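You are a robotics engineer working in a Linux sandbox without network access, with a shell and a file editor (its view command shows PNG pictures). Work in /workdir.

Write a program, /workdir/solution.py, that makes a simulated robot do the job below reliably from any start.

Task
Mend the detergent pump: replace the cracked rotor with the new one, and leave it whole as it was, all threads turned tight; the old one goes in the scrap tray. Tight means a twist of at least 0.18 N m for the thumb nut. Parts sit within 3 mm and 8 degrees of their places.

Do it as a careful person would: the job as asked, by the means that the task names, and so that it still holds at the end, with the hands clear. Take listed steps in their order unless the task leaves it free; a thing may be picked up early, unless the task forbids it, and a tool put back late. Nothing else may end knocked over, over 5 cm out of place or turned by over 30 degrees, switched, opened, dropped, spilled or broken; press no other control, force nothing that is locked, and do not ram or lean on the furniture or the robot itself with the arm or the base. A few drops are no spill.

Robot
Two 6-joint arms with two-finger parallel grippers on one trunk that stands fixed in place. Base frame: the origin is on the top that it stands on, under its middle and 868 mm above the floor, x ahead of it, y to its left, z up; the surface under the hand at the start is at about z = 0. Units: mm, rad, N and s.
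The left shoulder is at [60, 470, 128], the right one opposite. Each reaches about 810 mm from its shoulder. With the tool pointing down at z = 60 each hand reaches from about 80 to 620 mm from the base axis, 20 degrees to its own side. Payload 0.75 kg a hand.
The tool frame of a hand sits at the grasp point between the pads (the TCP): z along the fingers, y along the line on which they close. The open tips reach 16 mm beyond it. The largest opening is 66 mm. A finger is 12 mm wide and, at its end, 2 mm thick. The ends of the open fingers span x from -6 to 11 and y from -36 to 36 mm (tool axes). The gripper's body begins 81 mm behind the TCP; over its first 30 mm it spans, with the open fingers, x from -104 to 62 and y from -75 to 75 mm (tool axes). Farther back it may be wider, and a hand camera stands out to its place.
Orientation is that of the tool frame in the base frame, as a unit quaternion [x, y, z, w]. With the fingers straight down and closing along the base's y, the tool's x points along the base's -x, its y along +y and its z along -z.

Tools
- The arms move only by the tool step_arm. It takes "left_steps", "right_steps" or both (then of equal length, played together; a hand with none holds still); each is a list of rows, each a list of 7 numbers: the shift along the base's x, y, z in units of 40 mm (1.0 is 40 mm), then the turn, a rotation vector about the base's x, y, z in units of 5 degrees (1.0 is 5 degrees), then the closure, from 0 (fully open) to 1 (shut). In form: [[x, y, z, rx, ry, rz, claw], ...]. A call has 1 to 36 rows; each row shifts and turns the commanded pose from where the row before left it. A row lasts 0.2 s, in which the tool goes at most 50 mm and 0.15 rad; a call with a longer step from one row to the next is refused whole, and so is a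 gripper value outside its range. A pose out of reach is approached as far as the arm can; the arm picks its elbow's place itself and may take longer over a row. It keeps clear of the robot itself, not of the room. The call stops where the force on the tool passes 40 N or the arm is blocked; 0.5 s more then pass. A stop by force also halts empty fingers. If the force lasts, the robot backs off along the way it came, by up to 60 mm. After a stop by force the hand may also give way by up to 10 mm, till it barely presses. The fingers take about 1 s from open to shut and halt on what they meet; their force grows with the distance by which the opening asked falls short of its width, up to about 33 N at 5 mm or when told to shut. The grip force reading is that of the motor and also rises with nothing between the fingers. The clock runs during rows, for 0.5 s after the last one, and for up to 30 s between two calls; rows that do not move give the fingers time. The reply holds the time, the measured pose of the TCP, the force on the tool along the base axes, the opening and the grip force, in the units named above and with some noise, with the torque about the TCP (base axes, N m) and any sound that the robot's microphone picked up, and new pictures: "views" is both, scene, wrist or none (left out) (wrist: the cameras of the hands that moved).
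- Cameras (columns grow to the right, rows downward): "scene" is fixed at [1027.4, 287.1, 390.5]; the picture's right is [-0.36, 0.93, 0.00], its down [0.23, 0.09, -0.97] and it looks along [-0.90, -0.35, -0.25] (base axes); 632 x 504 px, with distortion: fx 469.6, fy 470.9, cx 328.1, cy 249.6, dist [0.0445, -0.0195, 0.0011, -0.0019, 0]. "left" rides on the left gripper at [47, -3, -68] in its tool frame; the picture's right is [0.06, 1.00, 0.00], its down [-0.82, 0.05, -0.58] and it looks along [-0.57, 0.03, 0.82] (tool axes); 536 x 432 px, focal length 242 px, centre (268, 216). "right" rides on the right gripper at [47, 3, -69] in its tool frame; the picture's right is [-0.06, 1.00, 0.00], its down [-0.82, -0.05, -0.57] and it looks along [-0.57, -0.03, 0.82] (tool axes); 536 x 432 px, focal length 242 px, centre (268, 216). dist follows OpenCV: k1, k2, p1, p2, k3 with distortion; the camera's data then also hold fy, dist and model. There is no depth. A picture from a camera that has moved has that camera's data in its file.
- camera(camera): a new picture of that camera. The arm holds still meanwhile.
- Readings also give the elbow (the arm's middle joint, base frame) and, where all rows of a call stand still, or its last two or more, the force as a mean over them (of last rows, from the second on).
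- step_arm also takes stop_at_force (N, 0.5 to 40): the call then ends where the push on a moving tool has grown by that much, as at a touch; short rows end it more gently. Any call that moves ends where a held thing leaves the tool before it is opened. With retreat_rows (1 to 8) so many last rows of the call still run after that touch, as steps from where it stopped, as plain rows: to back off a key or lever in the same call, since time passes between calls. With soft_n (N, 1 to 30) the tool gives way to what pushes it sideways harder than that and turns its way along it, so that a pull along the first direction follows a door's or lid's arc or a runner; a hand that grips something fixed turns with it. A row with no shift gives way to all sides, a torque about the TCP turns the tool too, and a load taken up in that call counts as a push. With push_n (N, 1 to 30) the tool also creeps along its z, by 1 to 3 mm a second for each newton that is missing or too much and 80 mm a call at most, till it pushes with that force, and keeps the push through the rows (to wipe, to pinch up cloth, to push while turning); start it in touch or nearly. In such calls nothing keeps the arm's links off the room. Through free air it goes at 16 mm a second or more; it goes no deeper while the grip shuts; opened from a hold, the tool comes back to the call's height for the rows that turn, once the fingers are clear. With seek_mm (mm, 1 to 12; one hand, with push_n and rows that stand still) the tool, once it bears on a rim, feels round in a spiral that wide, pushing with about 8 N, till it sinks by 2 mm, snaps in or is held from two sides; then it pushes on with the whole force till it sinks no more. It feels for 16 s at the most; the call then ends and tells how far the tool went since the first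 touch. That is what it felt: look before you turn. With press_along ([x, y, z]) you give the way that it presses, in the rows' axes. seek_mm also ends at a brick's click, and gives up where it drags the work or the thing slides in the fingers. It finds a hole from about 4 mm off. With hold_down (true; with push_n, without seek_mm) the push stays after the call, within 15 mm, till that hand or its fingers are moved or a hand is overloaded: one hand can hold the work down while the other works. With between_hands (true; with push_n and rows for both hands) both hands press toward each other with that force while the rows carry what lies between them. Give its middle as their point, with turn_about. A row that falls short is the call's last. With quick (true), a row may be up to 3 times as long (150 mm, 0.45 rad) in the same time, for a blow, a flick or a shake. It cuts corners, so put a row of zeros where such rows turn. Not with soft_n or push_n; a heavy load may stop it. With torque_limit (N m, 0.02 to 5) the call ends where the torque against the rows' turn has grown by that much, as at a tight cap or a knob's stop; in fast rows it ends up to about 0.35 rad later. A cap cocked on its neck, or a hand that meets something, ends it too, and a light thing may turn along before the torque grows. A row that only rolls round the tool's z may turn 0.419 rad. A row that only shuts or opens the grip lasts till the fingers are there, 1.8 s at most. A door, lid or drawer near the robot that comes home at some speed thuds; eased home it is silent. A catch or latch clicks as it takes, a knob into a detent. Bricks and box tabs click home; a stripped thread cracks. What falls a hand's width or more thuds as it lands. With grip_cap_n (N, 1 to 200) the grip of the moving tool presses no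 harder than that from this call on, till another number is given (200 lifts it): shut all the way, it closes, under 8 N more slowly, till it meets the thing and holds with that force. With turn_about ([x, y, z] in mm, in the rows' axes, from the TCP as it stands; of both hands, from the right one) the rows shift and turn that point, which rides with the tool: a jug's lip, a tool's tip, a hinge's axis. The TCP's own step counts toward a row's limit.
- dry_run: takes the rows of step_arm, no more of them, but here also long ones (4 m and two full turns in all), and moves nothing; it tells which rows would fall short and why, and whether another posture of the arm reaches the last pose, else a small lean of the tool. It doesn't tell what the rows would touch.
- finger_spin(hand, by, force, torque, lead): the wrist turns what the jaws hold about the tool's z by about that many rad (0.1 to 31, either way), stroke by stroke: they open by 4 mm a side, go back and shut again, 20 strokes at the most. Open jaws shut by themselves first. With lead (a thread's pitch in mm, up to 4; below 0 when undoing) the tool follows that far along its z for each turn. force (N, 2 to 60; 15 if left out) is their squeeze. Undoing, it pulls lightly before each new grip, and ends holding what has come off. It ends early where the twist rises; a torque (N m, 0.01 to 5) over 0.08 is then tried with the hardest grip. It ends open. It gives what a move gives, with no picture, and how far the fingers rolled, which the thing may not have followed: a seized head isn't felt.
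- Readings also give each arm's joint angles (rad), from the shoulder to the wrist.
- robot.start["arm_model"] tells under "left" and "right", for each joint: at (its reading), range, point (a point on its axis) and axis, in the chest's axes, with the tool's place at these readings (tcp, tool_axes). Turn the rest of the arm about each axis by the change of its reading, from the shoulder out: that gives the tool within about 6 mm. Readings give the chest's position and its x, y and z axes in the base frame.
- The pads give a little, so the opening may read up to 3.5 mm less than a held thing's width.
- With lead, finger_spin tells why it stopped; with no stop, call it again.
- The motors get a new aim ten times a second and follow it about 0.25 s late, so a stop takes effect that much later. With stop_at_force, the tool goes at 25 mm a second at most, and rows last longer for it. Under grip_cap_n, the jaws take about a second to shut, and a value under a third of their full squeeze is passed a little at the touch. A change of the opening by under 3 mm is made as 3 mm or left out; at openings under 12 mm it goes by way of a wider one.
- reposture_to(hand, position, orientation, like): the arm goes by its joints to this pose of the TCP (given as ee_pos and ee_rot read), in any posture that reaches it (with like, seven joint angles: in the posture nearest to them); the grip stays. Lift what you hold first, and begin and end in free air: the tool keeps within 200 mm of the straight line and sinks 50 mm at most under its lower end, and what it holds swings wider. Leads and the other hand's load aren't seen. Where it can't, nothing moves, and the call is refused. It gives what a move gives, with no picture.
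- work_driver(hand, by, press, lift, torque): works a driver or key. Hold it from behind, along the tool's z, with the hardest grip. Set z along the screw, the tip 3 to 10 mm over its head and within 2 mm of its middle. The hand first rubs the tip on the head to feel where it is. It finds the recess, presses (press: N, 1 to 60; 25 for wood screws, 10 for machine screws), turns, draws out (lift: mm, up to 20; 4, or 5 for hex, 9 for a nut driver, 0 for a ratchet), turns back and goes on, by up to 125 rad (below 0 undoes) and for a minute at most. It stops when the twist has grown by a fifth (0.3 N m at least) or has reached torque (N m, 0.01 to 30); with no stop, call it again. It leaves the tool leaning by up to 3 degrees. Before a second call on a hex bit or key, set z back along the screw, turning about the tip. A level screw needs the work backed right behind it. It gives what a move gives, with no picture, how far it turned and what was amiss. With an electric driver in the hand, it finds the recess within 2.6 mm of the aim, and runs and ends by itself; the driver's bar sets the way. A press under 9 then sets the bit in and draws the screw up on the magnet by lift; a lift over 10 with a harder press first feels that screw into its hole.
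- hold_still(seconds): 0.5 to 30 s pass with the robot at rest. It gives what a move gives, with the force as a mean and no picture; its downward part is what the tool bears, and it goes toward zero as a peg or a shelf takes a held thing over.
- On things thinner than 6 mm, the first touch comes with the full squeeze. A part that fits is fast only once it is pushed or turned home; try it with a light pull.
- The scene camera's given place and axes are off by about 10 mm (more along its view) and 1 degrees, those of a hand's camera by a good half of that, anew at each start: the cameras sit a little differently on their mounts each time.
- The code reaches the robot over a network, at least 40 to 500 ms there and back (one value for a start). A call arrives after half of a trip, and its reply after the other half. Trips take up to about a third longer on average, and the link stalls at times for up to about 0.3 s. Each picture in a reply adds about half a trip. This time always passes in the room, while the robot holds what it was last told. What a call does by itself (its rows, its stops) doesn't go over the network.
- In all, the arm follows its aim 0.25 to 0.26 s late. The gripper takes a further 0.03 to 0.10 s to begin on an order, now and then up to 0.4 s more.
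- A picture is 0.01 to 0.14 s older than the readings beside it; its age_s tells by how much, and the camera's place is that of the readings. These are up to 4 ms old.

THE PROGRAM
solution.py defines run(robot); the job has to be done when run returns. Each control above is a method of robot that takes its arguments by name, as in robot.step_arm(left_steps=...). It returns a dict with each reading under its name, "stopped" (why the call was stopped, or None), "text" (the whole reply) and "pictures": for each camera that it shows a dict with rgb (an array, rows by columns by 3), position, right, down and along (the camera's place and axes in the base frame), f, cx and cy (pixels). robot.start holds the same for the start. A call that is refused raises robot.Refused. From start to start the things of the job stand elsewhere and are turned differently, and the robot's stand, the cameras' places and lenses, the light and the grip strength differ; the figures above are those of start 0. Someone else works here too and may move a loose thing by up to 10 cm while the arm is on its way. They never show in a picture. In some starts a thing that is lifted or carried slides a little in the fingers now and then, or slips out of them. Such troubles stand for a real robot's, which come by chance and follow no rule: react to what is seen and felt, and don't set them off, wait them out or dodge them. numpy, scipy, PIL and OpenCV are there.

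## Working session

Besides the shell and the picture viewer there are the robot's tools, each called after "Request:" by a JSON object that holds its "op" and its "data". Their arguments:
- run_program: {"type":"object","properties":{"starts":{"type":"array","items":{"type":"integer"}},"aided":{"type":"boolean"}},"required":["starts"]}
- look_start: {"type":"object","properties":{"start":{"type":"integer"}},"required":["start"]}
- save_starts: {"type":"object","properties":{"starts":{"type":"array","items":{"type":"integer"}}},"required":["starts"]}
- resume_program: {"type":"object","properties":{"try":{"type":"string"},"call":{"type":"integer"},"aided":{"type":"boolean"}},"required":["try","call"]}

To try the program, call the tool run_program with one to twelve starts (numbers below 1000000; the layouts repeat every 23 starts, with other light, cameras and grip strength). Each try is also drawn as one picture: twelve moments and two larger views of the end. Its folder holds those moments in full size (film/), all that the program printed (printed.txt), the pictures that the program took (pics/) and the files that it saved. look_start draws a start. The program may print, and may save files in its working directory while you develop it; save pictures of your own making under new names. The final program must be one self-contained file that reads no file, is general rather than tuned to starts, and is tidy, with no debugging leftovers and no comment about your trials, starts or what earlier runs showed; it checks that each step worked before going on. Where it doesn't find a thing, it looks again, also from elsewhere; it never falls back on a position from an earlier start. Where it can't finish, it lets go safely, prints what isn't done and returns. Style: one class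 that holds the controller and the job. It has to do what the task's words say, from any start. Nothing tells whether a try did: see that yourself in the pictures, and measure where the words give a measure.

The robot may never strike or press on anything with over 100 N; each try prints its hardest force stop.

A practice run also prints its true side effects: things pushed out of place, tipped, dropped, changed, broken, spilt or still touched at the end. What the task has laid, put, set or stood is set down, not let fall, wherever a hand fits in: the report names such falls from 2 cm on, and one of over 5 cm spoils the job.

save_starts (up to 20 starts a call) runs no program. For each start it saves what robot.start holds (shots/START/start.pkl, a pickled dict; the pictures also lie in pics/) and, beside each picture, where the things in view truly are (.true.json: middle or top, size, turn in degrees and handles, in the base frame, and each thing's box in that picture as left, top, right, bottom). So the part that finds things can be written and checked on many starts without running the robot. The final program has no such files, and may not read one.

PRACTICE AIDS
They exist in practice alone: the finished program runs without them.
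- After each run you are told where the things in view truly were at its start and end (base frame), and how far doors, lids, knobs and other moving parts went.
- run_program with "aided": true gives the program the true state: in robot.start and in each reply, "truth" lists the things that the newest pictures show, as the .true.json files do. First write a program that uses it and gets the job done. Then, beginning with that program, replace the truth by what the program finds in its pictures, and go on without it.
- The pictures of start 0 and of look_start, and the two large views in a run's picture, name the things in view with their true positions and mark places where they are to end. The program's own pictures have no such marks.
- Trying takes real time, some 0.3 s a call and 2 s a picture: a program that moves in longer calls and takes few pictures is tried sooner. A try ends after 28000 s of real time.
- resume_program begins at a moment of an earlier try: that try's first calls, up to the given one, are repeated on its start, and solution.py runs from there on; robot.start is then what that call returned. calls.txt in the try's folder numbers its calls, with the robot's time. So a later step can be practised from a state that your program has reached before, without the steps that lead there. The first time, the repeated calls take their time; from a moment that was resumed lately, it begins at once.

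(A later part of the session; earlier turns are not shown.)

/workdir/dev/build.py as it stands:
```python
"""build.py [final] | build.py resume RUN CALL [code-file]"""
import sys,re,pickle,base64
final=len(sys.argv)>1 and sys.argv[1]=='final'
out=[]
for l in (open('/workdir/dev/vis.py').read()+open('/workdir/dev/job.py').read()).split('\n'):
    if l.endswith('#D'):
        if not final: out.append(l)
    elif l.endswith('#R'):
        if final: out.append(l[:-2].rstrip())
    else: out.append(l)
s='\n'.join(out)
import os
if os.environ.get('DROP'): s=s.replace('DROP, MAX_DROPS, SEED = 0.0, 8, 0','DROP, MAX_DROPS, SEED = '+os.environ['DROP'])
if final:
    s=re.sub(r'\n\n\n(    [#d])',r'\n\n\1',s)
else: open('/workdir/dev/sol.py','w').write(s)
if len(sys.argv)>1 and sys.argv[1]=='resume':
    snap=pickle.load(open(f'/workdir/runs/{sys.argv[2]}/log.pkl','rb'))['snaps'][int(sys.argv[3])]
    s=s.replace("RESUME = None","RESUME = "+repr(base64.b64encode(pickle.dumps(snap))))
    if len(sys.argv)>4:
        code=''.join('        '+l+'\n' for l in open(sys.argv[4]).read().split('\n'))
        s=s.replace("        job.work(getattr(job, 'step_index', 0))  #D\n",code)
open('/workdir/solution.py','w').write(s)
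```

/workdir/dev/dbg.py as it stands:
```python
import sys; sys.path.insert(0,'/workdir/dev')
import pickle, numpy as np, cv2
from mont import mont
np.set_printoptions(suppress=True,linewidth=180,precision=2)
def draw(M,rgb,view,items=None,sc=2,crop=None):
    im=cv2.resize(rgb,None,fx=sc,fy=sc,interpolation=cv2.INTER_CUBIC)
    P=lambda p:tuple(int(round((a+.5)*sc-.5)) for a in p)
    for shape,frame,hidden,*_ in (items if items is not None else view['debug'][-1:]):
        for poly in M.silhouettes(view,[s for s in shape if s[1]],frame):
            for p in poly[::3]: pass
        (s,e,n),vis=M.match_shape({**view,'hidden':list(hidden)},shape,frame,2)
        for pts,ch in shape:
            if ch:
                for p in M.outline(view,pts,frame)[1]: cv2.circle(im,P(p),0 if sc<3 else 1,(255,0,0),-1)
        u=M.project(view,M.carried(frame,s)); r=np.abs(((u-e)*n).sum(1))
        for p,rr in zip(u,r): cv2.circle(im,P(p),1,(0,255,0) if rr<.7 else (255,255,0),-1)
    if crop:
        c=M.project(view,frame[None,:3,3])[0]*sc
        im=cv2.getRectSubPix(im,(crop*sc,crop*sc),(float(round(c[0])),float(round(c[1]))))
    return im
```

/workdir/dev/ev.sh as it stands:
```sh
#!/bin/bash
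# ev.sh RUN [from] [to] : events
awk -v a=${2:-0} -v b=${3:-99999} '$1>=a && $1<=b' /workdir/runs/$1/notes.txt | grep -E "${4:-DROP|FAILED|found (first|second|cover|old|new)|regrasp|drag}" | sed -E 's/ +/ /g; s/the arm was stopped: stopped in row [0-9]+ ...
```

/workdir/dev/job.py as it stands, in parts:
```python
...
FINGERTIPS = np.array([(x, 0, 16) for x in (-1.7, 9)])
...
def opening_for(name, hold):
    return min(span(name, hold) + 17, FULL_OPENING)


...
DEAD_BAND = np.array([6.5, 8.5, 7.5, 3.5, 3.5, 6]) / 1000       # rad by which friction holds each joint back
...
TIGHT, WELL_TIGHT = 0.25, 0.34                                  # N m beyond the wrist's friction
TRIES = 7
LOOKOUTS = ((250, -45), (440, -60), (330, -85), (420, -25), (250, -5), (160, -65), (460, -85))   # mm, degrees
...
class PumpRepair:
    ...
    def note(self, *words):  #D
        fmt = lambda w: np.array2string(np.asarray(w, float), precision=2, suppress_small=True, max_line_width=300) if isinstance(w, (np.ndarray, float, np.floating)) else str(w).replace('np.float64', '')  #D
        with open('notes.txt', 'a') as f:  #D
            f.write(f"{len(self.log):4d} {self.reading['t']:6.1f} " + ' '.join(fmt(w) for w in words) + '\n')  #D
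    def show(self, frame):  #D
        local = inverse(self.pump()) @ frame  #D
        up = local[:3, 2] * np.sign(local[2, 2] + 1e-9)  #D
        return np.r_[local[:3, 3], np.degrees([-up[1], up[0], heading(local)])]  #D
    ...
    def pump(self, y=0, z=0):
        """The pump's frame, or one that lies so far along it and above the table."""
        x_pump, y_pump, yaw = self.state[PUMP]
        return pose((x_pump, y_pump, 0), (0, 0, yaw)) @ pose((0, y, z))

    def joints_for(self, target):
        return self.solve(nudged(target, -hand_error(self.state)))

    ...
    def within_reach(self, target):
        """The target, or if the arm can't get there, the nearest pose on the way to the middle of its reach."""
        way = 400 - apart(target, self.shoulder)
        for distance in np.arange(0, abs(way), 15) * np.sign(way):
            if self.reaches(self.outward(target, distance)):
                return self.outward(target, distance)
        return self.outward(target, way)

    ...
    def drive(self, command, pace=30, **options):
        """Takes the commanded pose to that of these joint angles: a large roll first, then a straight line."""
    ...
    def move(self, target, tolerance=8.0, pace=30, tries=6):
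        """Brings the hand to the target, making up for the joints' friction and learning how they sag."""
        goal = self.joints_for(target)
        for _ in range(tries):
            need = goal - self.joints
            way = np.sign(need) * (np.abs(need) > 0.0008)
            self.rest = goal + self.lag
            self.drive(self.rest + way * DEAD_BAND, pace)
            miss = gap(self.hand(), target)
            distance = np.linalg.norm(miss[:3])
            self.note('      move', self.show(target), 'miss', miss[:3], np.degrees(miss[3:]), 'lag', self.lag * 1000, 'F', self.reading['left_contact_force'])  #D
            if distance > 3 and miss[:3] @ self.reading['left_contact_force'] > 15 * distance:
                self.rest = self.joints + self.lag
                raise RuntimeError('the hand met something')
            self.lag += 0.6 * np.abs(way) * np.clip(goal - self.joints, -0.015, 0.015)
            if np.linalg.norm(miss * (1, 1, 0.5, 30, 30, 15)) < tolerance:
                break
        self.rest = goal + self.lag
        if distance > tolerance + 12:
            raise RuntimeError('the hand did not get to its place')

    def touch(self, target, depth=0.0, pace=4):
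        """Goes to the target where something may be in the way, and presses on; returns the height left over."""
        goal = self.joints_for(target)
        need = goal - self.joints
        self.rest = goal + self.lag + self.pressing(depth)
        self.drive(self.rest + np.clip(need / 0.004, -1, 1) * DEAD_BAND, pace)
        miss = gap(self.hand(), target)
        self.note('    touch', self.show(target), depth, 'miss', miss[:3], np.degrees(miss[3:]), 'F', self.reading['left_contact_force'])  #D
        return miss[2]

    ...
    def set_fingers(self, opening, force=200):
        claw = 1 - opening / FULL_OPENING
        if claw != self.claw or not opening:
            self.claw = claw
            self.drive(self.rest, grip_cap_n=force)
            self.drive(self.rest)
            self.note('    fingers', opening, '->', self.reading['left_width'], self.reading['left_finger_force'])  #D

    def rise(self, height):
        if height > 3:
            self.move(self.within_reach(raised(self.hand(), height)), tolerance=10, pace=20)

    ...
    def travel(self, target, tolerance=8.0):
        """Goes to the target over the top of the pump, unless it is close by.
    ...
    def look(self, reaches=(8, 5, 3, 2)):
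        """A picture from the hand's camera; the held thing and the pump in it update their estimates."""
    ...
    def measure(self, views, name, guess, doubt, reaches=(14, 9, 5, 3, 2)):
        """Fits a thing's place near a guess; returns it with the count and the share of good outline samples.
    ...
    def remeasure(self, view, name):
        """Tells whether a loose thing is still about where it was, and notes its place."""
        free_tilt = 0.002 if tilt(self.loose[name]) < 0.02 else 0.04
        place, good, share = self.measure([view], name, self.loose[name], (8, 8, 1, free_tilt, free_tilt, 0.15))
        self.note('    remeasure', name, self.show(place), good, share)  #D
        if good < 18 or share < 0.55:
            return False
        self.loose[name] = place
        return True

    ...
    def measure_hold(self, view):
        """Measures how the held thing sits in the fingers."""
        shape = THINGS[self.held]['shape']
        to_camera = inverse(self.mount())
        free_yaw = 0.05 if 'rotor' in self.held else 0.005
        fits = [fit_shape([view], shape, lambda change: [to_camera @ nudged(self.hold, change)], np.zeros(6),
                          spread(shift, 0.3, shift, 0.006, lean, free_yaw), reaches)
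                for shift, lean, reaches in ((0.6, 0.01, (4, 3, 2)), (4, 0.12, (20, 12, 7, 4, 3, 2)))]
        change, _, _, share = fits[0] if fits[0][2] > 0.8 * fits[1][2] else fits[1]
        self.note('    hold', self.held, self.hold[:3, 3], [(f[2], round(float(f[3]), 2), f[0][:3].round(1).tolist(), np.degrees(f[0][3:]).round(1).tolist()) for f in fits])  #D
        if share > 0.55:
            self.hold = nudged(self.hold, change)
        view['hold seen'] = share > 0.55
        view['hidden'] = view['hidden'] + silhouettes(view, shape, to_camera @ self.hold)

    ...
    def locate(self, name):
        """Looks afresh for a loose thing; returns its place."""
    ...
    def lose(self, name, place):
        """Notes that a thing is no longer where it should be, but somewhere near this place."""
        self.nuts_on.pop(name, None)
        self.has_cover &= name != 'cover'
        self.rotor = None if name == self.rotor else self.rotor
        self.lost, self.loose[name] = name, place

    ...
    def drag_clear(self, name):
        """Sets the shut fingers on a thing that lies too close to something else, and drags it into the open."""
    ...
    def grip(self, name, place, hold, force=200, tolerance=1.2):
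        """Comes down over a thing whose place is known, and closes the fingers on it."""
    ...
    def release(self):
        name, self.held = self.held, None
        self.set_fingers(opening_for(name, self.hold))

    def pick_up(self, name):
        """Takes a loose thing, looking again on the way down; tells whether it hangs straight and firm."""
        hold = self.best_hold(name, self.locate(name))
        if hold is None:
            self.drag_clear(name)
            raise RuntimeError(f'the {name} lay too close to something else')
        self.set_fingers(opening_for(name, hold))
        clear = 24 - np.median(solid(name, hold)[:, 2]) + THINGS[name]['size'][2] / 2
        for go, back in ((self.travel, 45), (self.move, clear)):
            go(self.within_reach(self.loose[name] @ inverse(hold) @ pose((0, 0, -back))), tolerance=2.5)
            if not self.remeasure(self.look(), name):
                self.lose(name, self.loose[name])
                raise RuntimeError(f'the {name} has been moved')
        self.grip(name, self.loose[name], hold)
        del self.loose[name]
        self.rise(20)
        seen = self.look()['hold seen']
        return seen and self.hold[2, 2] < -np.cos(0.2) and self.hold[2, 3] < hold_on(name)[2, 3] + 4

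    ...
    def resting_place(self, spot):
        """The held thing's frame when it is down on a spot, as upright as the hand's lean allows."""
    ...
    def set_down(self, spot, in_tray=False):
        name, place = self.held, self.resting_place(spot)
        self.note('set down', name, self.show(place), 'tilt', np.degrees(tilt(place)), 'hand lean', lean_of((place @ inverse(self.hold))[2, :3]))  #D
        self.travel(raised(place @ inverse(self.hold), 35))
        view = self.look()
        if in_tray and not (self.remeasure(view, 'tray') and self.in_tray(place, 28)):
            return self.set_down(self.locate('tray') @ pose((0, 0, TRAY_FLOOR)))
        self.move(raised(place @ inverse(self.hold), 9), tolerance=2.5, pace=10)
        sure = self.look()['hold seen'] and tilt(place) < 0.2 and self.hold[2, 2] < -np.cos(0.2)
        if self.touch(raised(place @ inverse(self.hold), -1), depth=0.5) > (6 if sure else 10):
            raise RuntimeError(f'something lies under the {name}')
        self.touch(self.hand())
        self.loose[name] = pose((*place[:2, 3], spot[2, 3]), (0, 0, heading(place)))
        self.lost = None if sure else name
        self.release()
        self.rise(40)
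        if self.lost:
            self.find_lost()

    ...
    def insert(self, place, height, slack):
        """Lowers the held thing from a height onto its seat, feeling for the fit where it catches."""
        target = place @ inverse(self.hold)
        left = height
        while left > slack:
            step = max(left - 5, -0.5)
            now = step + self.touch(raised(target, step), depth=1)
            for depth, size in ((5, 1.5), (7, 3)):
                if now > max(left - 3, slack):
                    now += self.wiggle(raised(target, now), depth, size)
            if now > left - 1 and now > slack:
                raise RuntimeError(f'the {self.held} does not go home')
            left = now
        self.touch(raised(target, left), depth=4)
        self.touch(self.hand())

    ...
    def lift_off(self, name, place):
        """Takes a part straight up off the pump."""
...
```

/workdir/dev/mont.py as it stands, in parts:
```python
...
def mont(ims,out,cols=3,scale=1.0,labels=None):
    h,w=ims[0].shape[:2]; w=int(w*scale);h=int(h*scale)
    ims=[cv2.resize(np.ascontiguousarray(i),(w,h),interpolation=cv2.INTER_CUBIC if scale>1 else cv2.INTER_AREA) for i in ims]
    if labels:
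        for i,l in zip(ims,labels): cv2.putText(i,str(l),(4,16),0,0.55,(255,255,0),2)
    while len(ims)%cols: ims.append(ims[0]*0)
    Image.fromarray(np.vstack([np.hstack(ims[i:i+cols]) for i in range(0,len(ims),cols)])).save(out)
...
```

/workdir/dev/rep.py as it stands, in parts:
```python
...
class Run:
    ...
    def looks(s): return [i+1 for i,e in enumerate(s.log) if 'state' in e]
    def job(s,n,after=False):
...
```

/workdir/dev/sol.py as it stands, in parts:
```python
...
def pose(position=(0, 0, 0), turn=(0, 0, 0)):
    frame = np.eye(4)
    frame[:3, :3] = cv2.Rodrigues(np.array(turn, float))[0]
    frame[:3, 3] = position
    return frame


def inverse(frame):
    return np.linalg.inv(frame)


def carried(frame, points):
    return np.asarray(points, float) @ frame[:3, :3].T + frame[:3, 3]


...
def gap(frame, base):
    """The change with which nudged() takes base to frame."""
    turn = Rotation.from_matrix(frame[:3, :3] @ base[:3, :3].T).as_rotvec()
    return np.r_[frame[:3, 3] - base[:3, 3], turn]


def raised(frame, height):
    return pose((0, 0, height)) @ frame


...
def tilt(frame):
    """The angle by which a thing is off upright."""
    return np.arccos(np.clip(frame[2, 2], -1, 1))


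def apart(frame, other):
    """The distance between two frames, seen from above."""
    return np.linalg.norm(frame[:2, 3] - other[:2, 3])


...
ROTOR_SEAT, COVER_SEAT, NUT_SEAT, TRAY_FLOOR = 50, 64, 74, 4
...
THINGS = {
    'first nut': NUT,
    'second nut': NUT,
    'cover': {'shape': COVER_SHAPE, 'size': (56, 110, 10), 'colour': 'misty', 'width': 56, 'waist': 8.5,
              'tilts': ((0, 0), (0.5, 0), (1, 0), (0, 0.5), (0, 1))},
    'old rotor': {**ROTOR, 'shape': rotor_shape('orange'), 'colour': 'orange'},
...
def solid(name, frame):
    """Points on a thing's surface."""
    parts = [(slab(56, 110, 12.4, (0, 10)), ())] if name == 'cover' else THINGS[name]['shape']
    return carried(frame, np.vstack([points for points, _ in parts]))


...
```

```bash
cd /workdir; W=200 dev/ev.sh 017_start14 196 217 "move|pick|remeas|fingers|hold"; W=200 dev/ev.sh 017_start17 274 283 "move|pick|remeas|fingers|hold" | tail -5
```

```text
196 move [ 98.2 -50.3 150. -0. -0. -43.2] miss [-2.2 -2.8 -0.3] [ 0.1 0.1 -0.0] lag [ 1.4 -11.8 10.9 -1.1 -20.0 -0.5] F [-2.5, 2.2, -0.9]
197 remeasure first nut [ 91.0 -40.9 16.6 -0.1 -2.4 -136.6] 34 0.8
197 pick first nut [ 91.0 -40.9 16.6 -0.1 -2.4 -136.6] merit -8.4 room 18.0 hold up [0.7 0. 0.6] hand lean -0.7
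199 fingers 42 -> 42. 0.
200 move [ 88.2 -19.0 122.7 11.9 38.4 163.3] miss [ 2.0 -0.0 -2.3] [-0.4 -0.1 0.0] lag [ -3.3 -13.9 13.3 -1.5 -21.9 -4.8] F [-2.7, 2.2, -0.3]
201 move [103.0 -31.9 51.1 11.9 38.4 163.3] miss [-1.4 -0.1 -0.4] [ 0.4 -0.0 0.3] lag [ -1.2 -16.3 14.5 -1.5 -17.2 -0.9] F [-3.0, 1.5, -0.2]
202 remeasure first nut [ 91.5 -42.3 18.3 1.0 -3.2 -131.1] 41 0.6
203 move [110.9 -46.6 36.5 8.8 38.8 168.9] miss [ 0.3 0.9 -0.1 ] [ 0.2 -0.1 0.0] lag [ -2.5 -14.5 9.7 -1.3 -15.0 -6.8] F [-3.6, 3.1, 0.6]
204 remeasure first nut [ 92.0 -41.9 19.0 1.3 -4.2 -131.6] 35 0.6
205 move [ 96.5 -42.8 21.6 9.3 38.0 168.5] miss [4.2 2.3 2.5] [-0.3 -0.4 0.6] lag [ -1.9 -13.8 8.4 0.7 -14.6 -7.5] F [6.3, -3.4, 5.0]
206 move [ 96.5 -42.8 21.6 9.3 38.0 168.5] miss [3.6 2.5 2.5] [-0.2 -0.3 0.5] lag [ 4.6 -10.5 9.8 0.3 -13.7 -7.8] F [4.3, -0.4, 5.1]
207 move [ 96.5 -42.8 21.6 9.3 38.0 168.5] miss [3.5 2.5 2.4] [-0.2 -0.1 0.5] lag [ 10.6 -7.0 10.5 0.3 -13.6 -7.8] F [5.2, 0.6, 7.9]
208 move [ 96.5 -42.8 21.6 9.3 38.0 168.5] miss [3.4 2.4 2.4] [-0.2 -0.1 0.4] lag [ 16.7 -4.6 12.1 0.3 -13.6 -7.8] F [7.9, 1.4, 11.9]
209 move [ 96.5 -42.8 21.6 9.3 38.0 168.5] miss [3.5 2.4 2.4] [-0.1 -0.0 0.4] lag [ 22.5 -2.3 13.9 0.3 -15.0 -7.8] F [7.8, 1.8, 12.0]
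210 move [ 96.5 -42.8 21.6 9.3 38.0 168.5] miss [3.4 2.4 2.3] [-0.1 -0.0 0.4] lag [ 28.4 -1.2 17.5 0.3 -18.4 -8.2 ] F [10.0, -0.6, 15.7]
212 fingers 0 -> 24.8 32.8
213 move [ 90.6 -49.6 43.5 10.0 37.8 167.3] miss [-13.2 -6.7 -12.3] [ 1.1 1.5 -1.6] lag [ 34.1 -0.0 20.8 0.3 -21.4 -8.2 ] F [-0.6, -0.2, -1.8]
214 move [ 90.6 -49.6 43.5 10.0 37.8 167.3] miss [-11.2 -7.6 -8.4] [ 1.0 0.9 -1.4] lag [ 34.1 -9.0 14.2 -0.6 -19.5 -7.6] F [0.9, -0.4, -1.8]
215 move [ 90.6 -49.6 43.5 10.0 37.8 167.3] miss [-8.1 -6.8 -4.6] [ 0.3 0.4 -1.5] lag [ 25.1 -18.0 12.7 -1.2 -19.7 -11.3] F [0.1, -0.7, -2.1]
216 move [ 90.6 -49.6 43.5 10.0 37.8 167.3] miss [-4.3 -5.5 -0.9] [-0.2 -0. -0.7] lag [ 16.1 -24.5 13.1 -0.5 -19.7 -9.3] F [3.6, -2.1, -0.4]
217 hold first nut [3.0 0.0 3.6] [(10, 0.1, [0.2, -0.0, 0.1], [0.0, 0.0, -0.0]), (37, 0.7, [-4.3, -0.2, 2.9], [-0.0, 0.9, 0.0])]
278 move [256.7 -28.3 21.7 34.4 -19.1 61.1] miss [-0.1 -1.4 2.4] [ 0.0 -0.2 -0.7] lag [ -5.4 15.5 -10.8 -6.9 -15.2 14.4] F [-2.8, -3.2, 11.0]
280 fingers 0 -> 24.5 32.8
281 move [253.0 -27.2 43.3 34.8 -18.9 61.1] miss [ -1.8 1.5 -10. ] [ 0.5 0.7 -0.0] lag [ -7.7 19.7 -14.6 -2.7 -12. 14.4] F [0.1, -0.3, -1.7]
282 hold second nut [-0.4 0.0 6.5] [(39, 0.6, [-0.2, -0.2, -0.4], [-0.0, 0.1, 0.0]), (45, 0.7, [0.1, -0.2, -1.3], [-0.0, -1.4, 0.0])]
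283 move [251.4 -25.8 125.2 35.1 -18.3 61.2] miss [ 0.8 -1.1 -2.7] [0.1 0.2 0.0] lag [ -7.7 10.7 -18.2 -4.1 -8.6 12.2] F [-1.6, 0.5, -0.9]
```

```bash
cd /workdir; python3 - <<'E'
s=open('dev/job.py').read()
def rep(a,b):
    global s
    assert s.count(a)==1,(s.count(a),a)
    s=s.replace(a,b)
def between(a,b,new):
    global s
    i=s.index(a); k=s.index(b,i); s=s[:i]+new+s[k:]
between('''        goal = self.joints_for(target)
        for _ in range(tries):''','    def touch(self','''        goal, lag = self.joints_for(target), self.lag
        for _ in range(tries):
            need = goal - self.joints
            way = np.sign(need) * (np.abs(need) > 0.0008)
            self.rest = goal + self.lag
            self.drive(self.rest + way * DEAD_BAND, pace)
            miss = gap(self.hand(), target)
            distance = np.linalg.norm(miss[:3])
            self.note('      move', self.show(target), 'miss', miss[:3], np.degrees(miss[3:]), 'lag', self.lag * 1000, 'F', self.reading['left_contact_force'])  #D
            if distance > 3 and miss[:3] @ self.reading['left_contact_force'] > 15 * distance:
                break
            self.lag = self.lag + 0.6 * np.abs(way) * np.clip(goal - self.joints, -0.015, 0.015)
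            self.rest = goal + self.lag
            if np.linalg.norm(miss * (1, 1, 0.5, 30, 30, 15)) < tolerance:
                return
        if distance > 2.2:
            self.lag, self.rest = lag, self.joints + lag
        if distance > tolerance + 5:
            raise RuntimeError('the hand did not get to its place')

''')
between('''        free_tilt = 0.002 if tilt(self.loose[name]) < 0.02 else 0.04''','''        self.note('    remeasure\'''','''        guess, slant = self.loose[name], np.hypot(*self.hand()[2, :2])
        free_tilt = 0.002 if tilt(guess) < 0.02 else 0.04
        doubt = (7, 7, 1 + 5 * slant, free_tilt, free_tilt, 0.15)
        place, good, share = max((self.measure([view], name, pose(shift) @ guess, doubt) for shift in NEARBY),
                                 key=lambda fit: fit[1] * fit[2])
''')
rep('''        if good < 18 or share < 0.55:
            return False''','''        if good < 18 or share < 0.55 - 0.2 * slant:
            return False''')
rep('''SURVEY_VIEWS =''','''NEARBY = ((0, 0, 0), (7, 0, 0), (-7, 0, 0), (0, 7, 0), (0, -7, 0))
SURVEY_VIEWS =''')
rep("((0.6, 0.01, (4, 3, 2)), (4, 0.12, (20, 12, 7, 4, 3, 2)))","((1.6, 0.015, (8, 5, 3, 2)), (4, 0.12, (20, 12, 7, 4, 3, 2)))")
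rep("fits[0][2] > 0.8 * fits[1][2]","fits[0][2] > 0.85 * fits[1][2]")
rep('''        view['hold seen'] = share > 0.55''','''        view['hold seen'] = share > 0.5''')
rep('''        if share > 0.55:
            self.hold = nudged''','''        if share > 0.5:
            self.hold = nudged''')
rep('''            if now > left - 1 and now > slack:
                raise RuntimeError(f'the {self.held} does not go home')
            left = now
''','''            stalled, left = now > left - 1, now
            if stalled and left > slack + 2.5:
                raise RuntimeError(f'the {self.held} does not go home')
            if stalled:
                break
''')
rep('''    floor = solid(name, place)[:, 2].min() + 1.2
    for against, hold in sorted(ways, key=lambda way: way[0]):
        too_low = max(0, floor - carried(place @ inverse(hold), FINGERTIPS)[:, 2].min())
''','''    floor = solid(name, place)[:, 2].min()
    for against, hold in sorted(ways, key=lambda way: way[0]):
        hand = place @ inverse(hold)
        too_low = max(0, floor + 1.2 + 2.5 * np.hypot(*hand[2, :2]) - carried(hand, FINGERTIPS)[:, 2].min())
''')
rep('''            merit = 3 * min(room, 6)''','''            against += 15 * sum(np.linalg.norm(gap(target, other) * (1, 1, 1, 50, 50, 50)) < 25 for other in self.vain)
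            merit = 3 * min(room, 6)''')
rep('''        self.idle_twists = [] ''','''        self.vain = []                              # poses of the hand at which picking up has failed
        self.idle_twists = [] ''')
between('''        if hold is None:
            self.drag_clear(name)''','''        self.rise(20)
        seen =''','''        if hold is None or sum(apart(self.loose[name], other) < 30 for other in self.vain) > 3:
            self.vain = []
            self.drag_clear(name)
            raise RuntimeError(f'the {name} lay too close to something else')
        self.vain.append(self.loose[name] @ inverse(hold))
        self.set_fingers(opening_for(name, hold))
        clear = 24 - np.median(solid(name, hold)[:, 2]) + THINGS[name]['size'][2] / 2
        for back in (45, clear, clear, clear):
            target = self.loose[name] @ inverse(hold) @ pose((0, 0, -back))
            (self.move if back == clear else self.travel)(self.within_reach(target), tolerance=2.5)
            if not self.remeasure(self.look(), name):
                self.lose(name, self.loose[name])
                raise RuntimeError(f'the {name} has been moved')
            if back == clear and np.linalg.norm((inverse(target) @ self.loose[name] @ inverse(hold))[:2, 3]) < 2.5:
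                break
        self.grip(name, self.loose[name], hold)
        self.vain = []
        del self.loose[name]
''')
rep("TRIES = 7","TRIES = 12")
open('dev/job.py','w').write(s)
E
python3 dev/build.py; cd dev; cat > v17.py <<'E'
from rep import *
import sys
R=Run(sys.argv[1]); ims=[]
for a in sys.argv[2:]:
    n,name=a.split(':'); n=int(n); name={'1':'first nut','2':'second nut','c':'cover','o':'old rotor','n':'new rotor'}[name]
    n=max(k for k in R.looks() if k<=n)
    j,v=R.job(n,True); j.loose=dict(j.loose); b=j.loose[name]; j.note=lambda *w:print(n,*[np.round(x,2) if isinstance(x,(np.ndarray,float)) else x for x in w[2:]],end=' ')
    print(j.remeasure(v,name), (j.hand()[:3,:3].T@(j.loose[name]-b)[:3,3]))
    ims.append(draw(M,j.reading['pictures']['left']['rgb'],v,[(THINGS[name]['shape'],inverse(v['camera'])@j.loose[name],v['hidden'][:4])],sc=2,crop=130))
mont(ims,'/workdir/dev/m.png',4)
E
python3 v17.py 017_start17 224:2 228:2 248:2 611:1 632:1 727:1 749:1 773:1
```

```text
223 [241.52 -23.69  17.24  -0.28   0.46  64.63] 47 0.73 True [ 1.15  0.29 -2.62]
227 [245.05 -23.71  17.61  -0.83   0.34  61.2 ] 47 0.73 True [-0.16 -3.39 -0.75]
248 [257.43 -23.23  18.85  -1.52   0.7   75.51] 37 0.69 True [ 0.43 -0.52 -4.17]
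611 [-119.04  -10.65   11.39   -2.05    0.66    2.23] 34 0.68 True [1.6  3.75 5.22]
632 [-119.42  -11.18   12.03   -1.51   -0.47    0.56] 30 0.6 True [1.4  3.56 4.41]
727 [  80.18 -123.85   15.89  -23.4   -52.28 -171.26] 5 0.1 False [0. 0. 0.]
749 [  79.48 -190.57    6.66   28.09  -49.94 -148.31] 43 0.81 True [ 3.58 -0.47  4.17]
773 [  78.35 -190.85    6.47   26.43  -50.83    8.55] 45 0.85 True [ 3.83 -0.54  4.62]
```

View /workdir/dev/m.png

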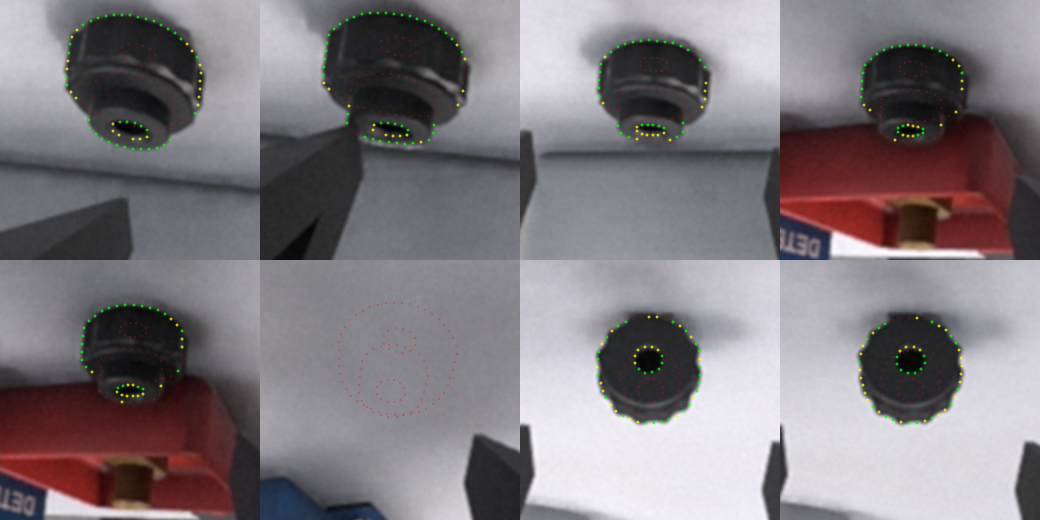

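```bash
cd /workdir; python3 - <<'E'
s=open('dev/job.py').read()
def rep(a,b):
    global s
    assert s.count(a)==1,(s.count(a),a)
    s=s.replace(a,b)
rep('''            (self.move if back == clear else self.travel)(self.within_reach(target), tolerance=2.5)
''','''            if back == clear:
                self.move(target, tolerance=2.5)
            else:
                self.travel(self.within_reach(target), tolerance=2.5)
''')
rep('''        if self.touch(raised(place @ inverse(self.hold), -1), depth=0.5) > (6 if sure else 10):
''','''        if self.touch(raised(place @ inverse(self.hold), -1 if sure else -5), depth=0.5) > (6 if sure else 14):
''')
open('dev/job.py','w').write(s)
E
cat > dev/c1.txt <<'E'
job.vain = []
job.locate('tray'); job.lift_off('old rotor', job.pump(z=ROTOR_SEAT))
place = job.resting_place(job.loose['tray'] @ pose((0, 0, TRAY_FLOOR)))
job.travel(raised(place @ inverse(job.hold), 65)); job.release(); job.rise(30); job.look()
E
python3 dev/build.py resume 015_start1 233 dev/c1.txt
```

```text
(no output)
```

Request:
{"op": "resume_program", "data": {"try": "015_start1", "call": 233, "aided": true}}

```text
start 1: the program ran to its end; ended at 385 s after 25 calls; force stops 0; side effects: none; picture: runs/018_start1/film.png
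truly, at the start (base frame, mm): new rotor middle [210.0, -16.0, 14.0], turned 31.0 degrees; pump cover middle [270.0, 220.0, 69.0], turned -90.0 degrees; thumb nut middle [270.0, 262.0, 82.0], turned -90.0 degrees; thumb nut middle [270.0, 178.0, 82.0], turned -90.0 degrees; cracked rotor middle [270.0, 220.0, 64.0], turned -90.0 degrees; scrap tray top [206.0, 339.0, 4.0], turned 162.0 degrees; large wooden board middle [554.0, -413.0, 6.0], turned -90.0 degrees; fork middle [540.0, -271.0, 25.0], turned 68.0 degrees; main switch middle [509.0, 446.0, 73.0], turned to 0.0 degrees (shut 0.0, open 90.0); scrap tray middle [206.0, 339.0, 13.0], turned 162.0 degrees; belt switch middle [509.0, 385.0, 73.0], turned to 0.0 degrees (shut 0.0, open 50.0); green wash button middle [509.0, 329.0, 68.0], slid to -0.0 (shut 0.0, open 4.0); fork middle [591.0, -252.0, 22.0], turned 144.0 degrees; red stop button middle [509.0, 287.0, 68.0], slid to -0.0 (shut 0.0, open 4.0)
truly, at the end (base frame, mm): new rotor middle [210.0, -16.0, 14.0], turned 31.0 degrees; pump cover middle [376.0, 117.0, 5.0], turned -90.0 degrees; thumb nut middle [374.0, 223.0, 8.0], turned 10.0 degrees; thumb nut middle [167.0, 223.0, 8.0], turned 14.0 degrees; cracked rotor middle [211.0, 325.0, 18.0], turned -82.0 degrees; scrap tray top [206.0, 338.0, 4.0], turned 161.0 degrees; scrap tray middle [206.0, 338.0, 13.0], turned 161.0 degrees; large wooden board middle [554.0, -413.0, 6.0], turned -90.0 degrees; green wash button middle [509.0, 329.0, 68.0], slid to -0.0 (shut 0.0, open 4.0); belt switch middle [509.0, 385.0, 73.0], turned to 0.0 degrees (shut 0.0, open 50.0); fork middle [540.0, -271.0, 25.0], turned 68.0 degrees; red stop button middle [509.0, 287.0, 68.0], slid to -0.0 (shut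 0.0, open 4.0); main switch middle [509.0, 446.0, 73.0], turned to 0.0 degrees (shut 0.0, open 90.0); fork middle [591.0, -252.0, 22.0], turned 144.0 degrees
truly, parts that move: main switch turns from 0 (shut) to 90 (open) degrees: 0 at the start, 0 to 0 on the way, 0 at the end; belt switch turns from 0 (shut) to 50 (open) degrees: 0 at the start, 0 to 0 on the way, 0 at the end; green wash button slides from 0 (shut) to 4 (open) mm: -0 at the start, -0 to -0 on the way, -0 at the end; red stop button slides from 0 (shut) to 4 (open) mm: -0 at the start, -0 to -0 on the way, -0 at the end
```

```bash
cd /workdir; DROP="0.45, 5, 0" python3 dev/build.py; python3 -c "import solution"
```

```text
(no output)
```

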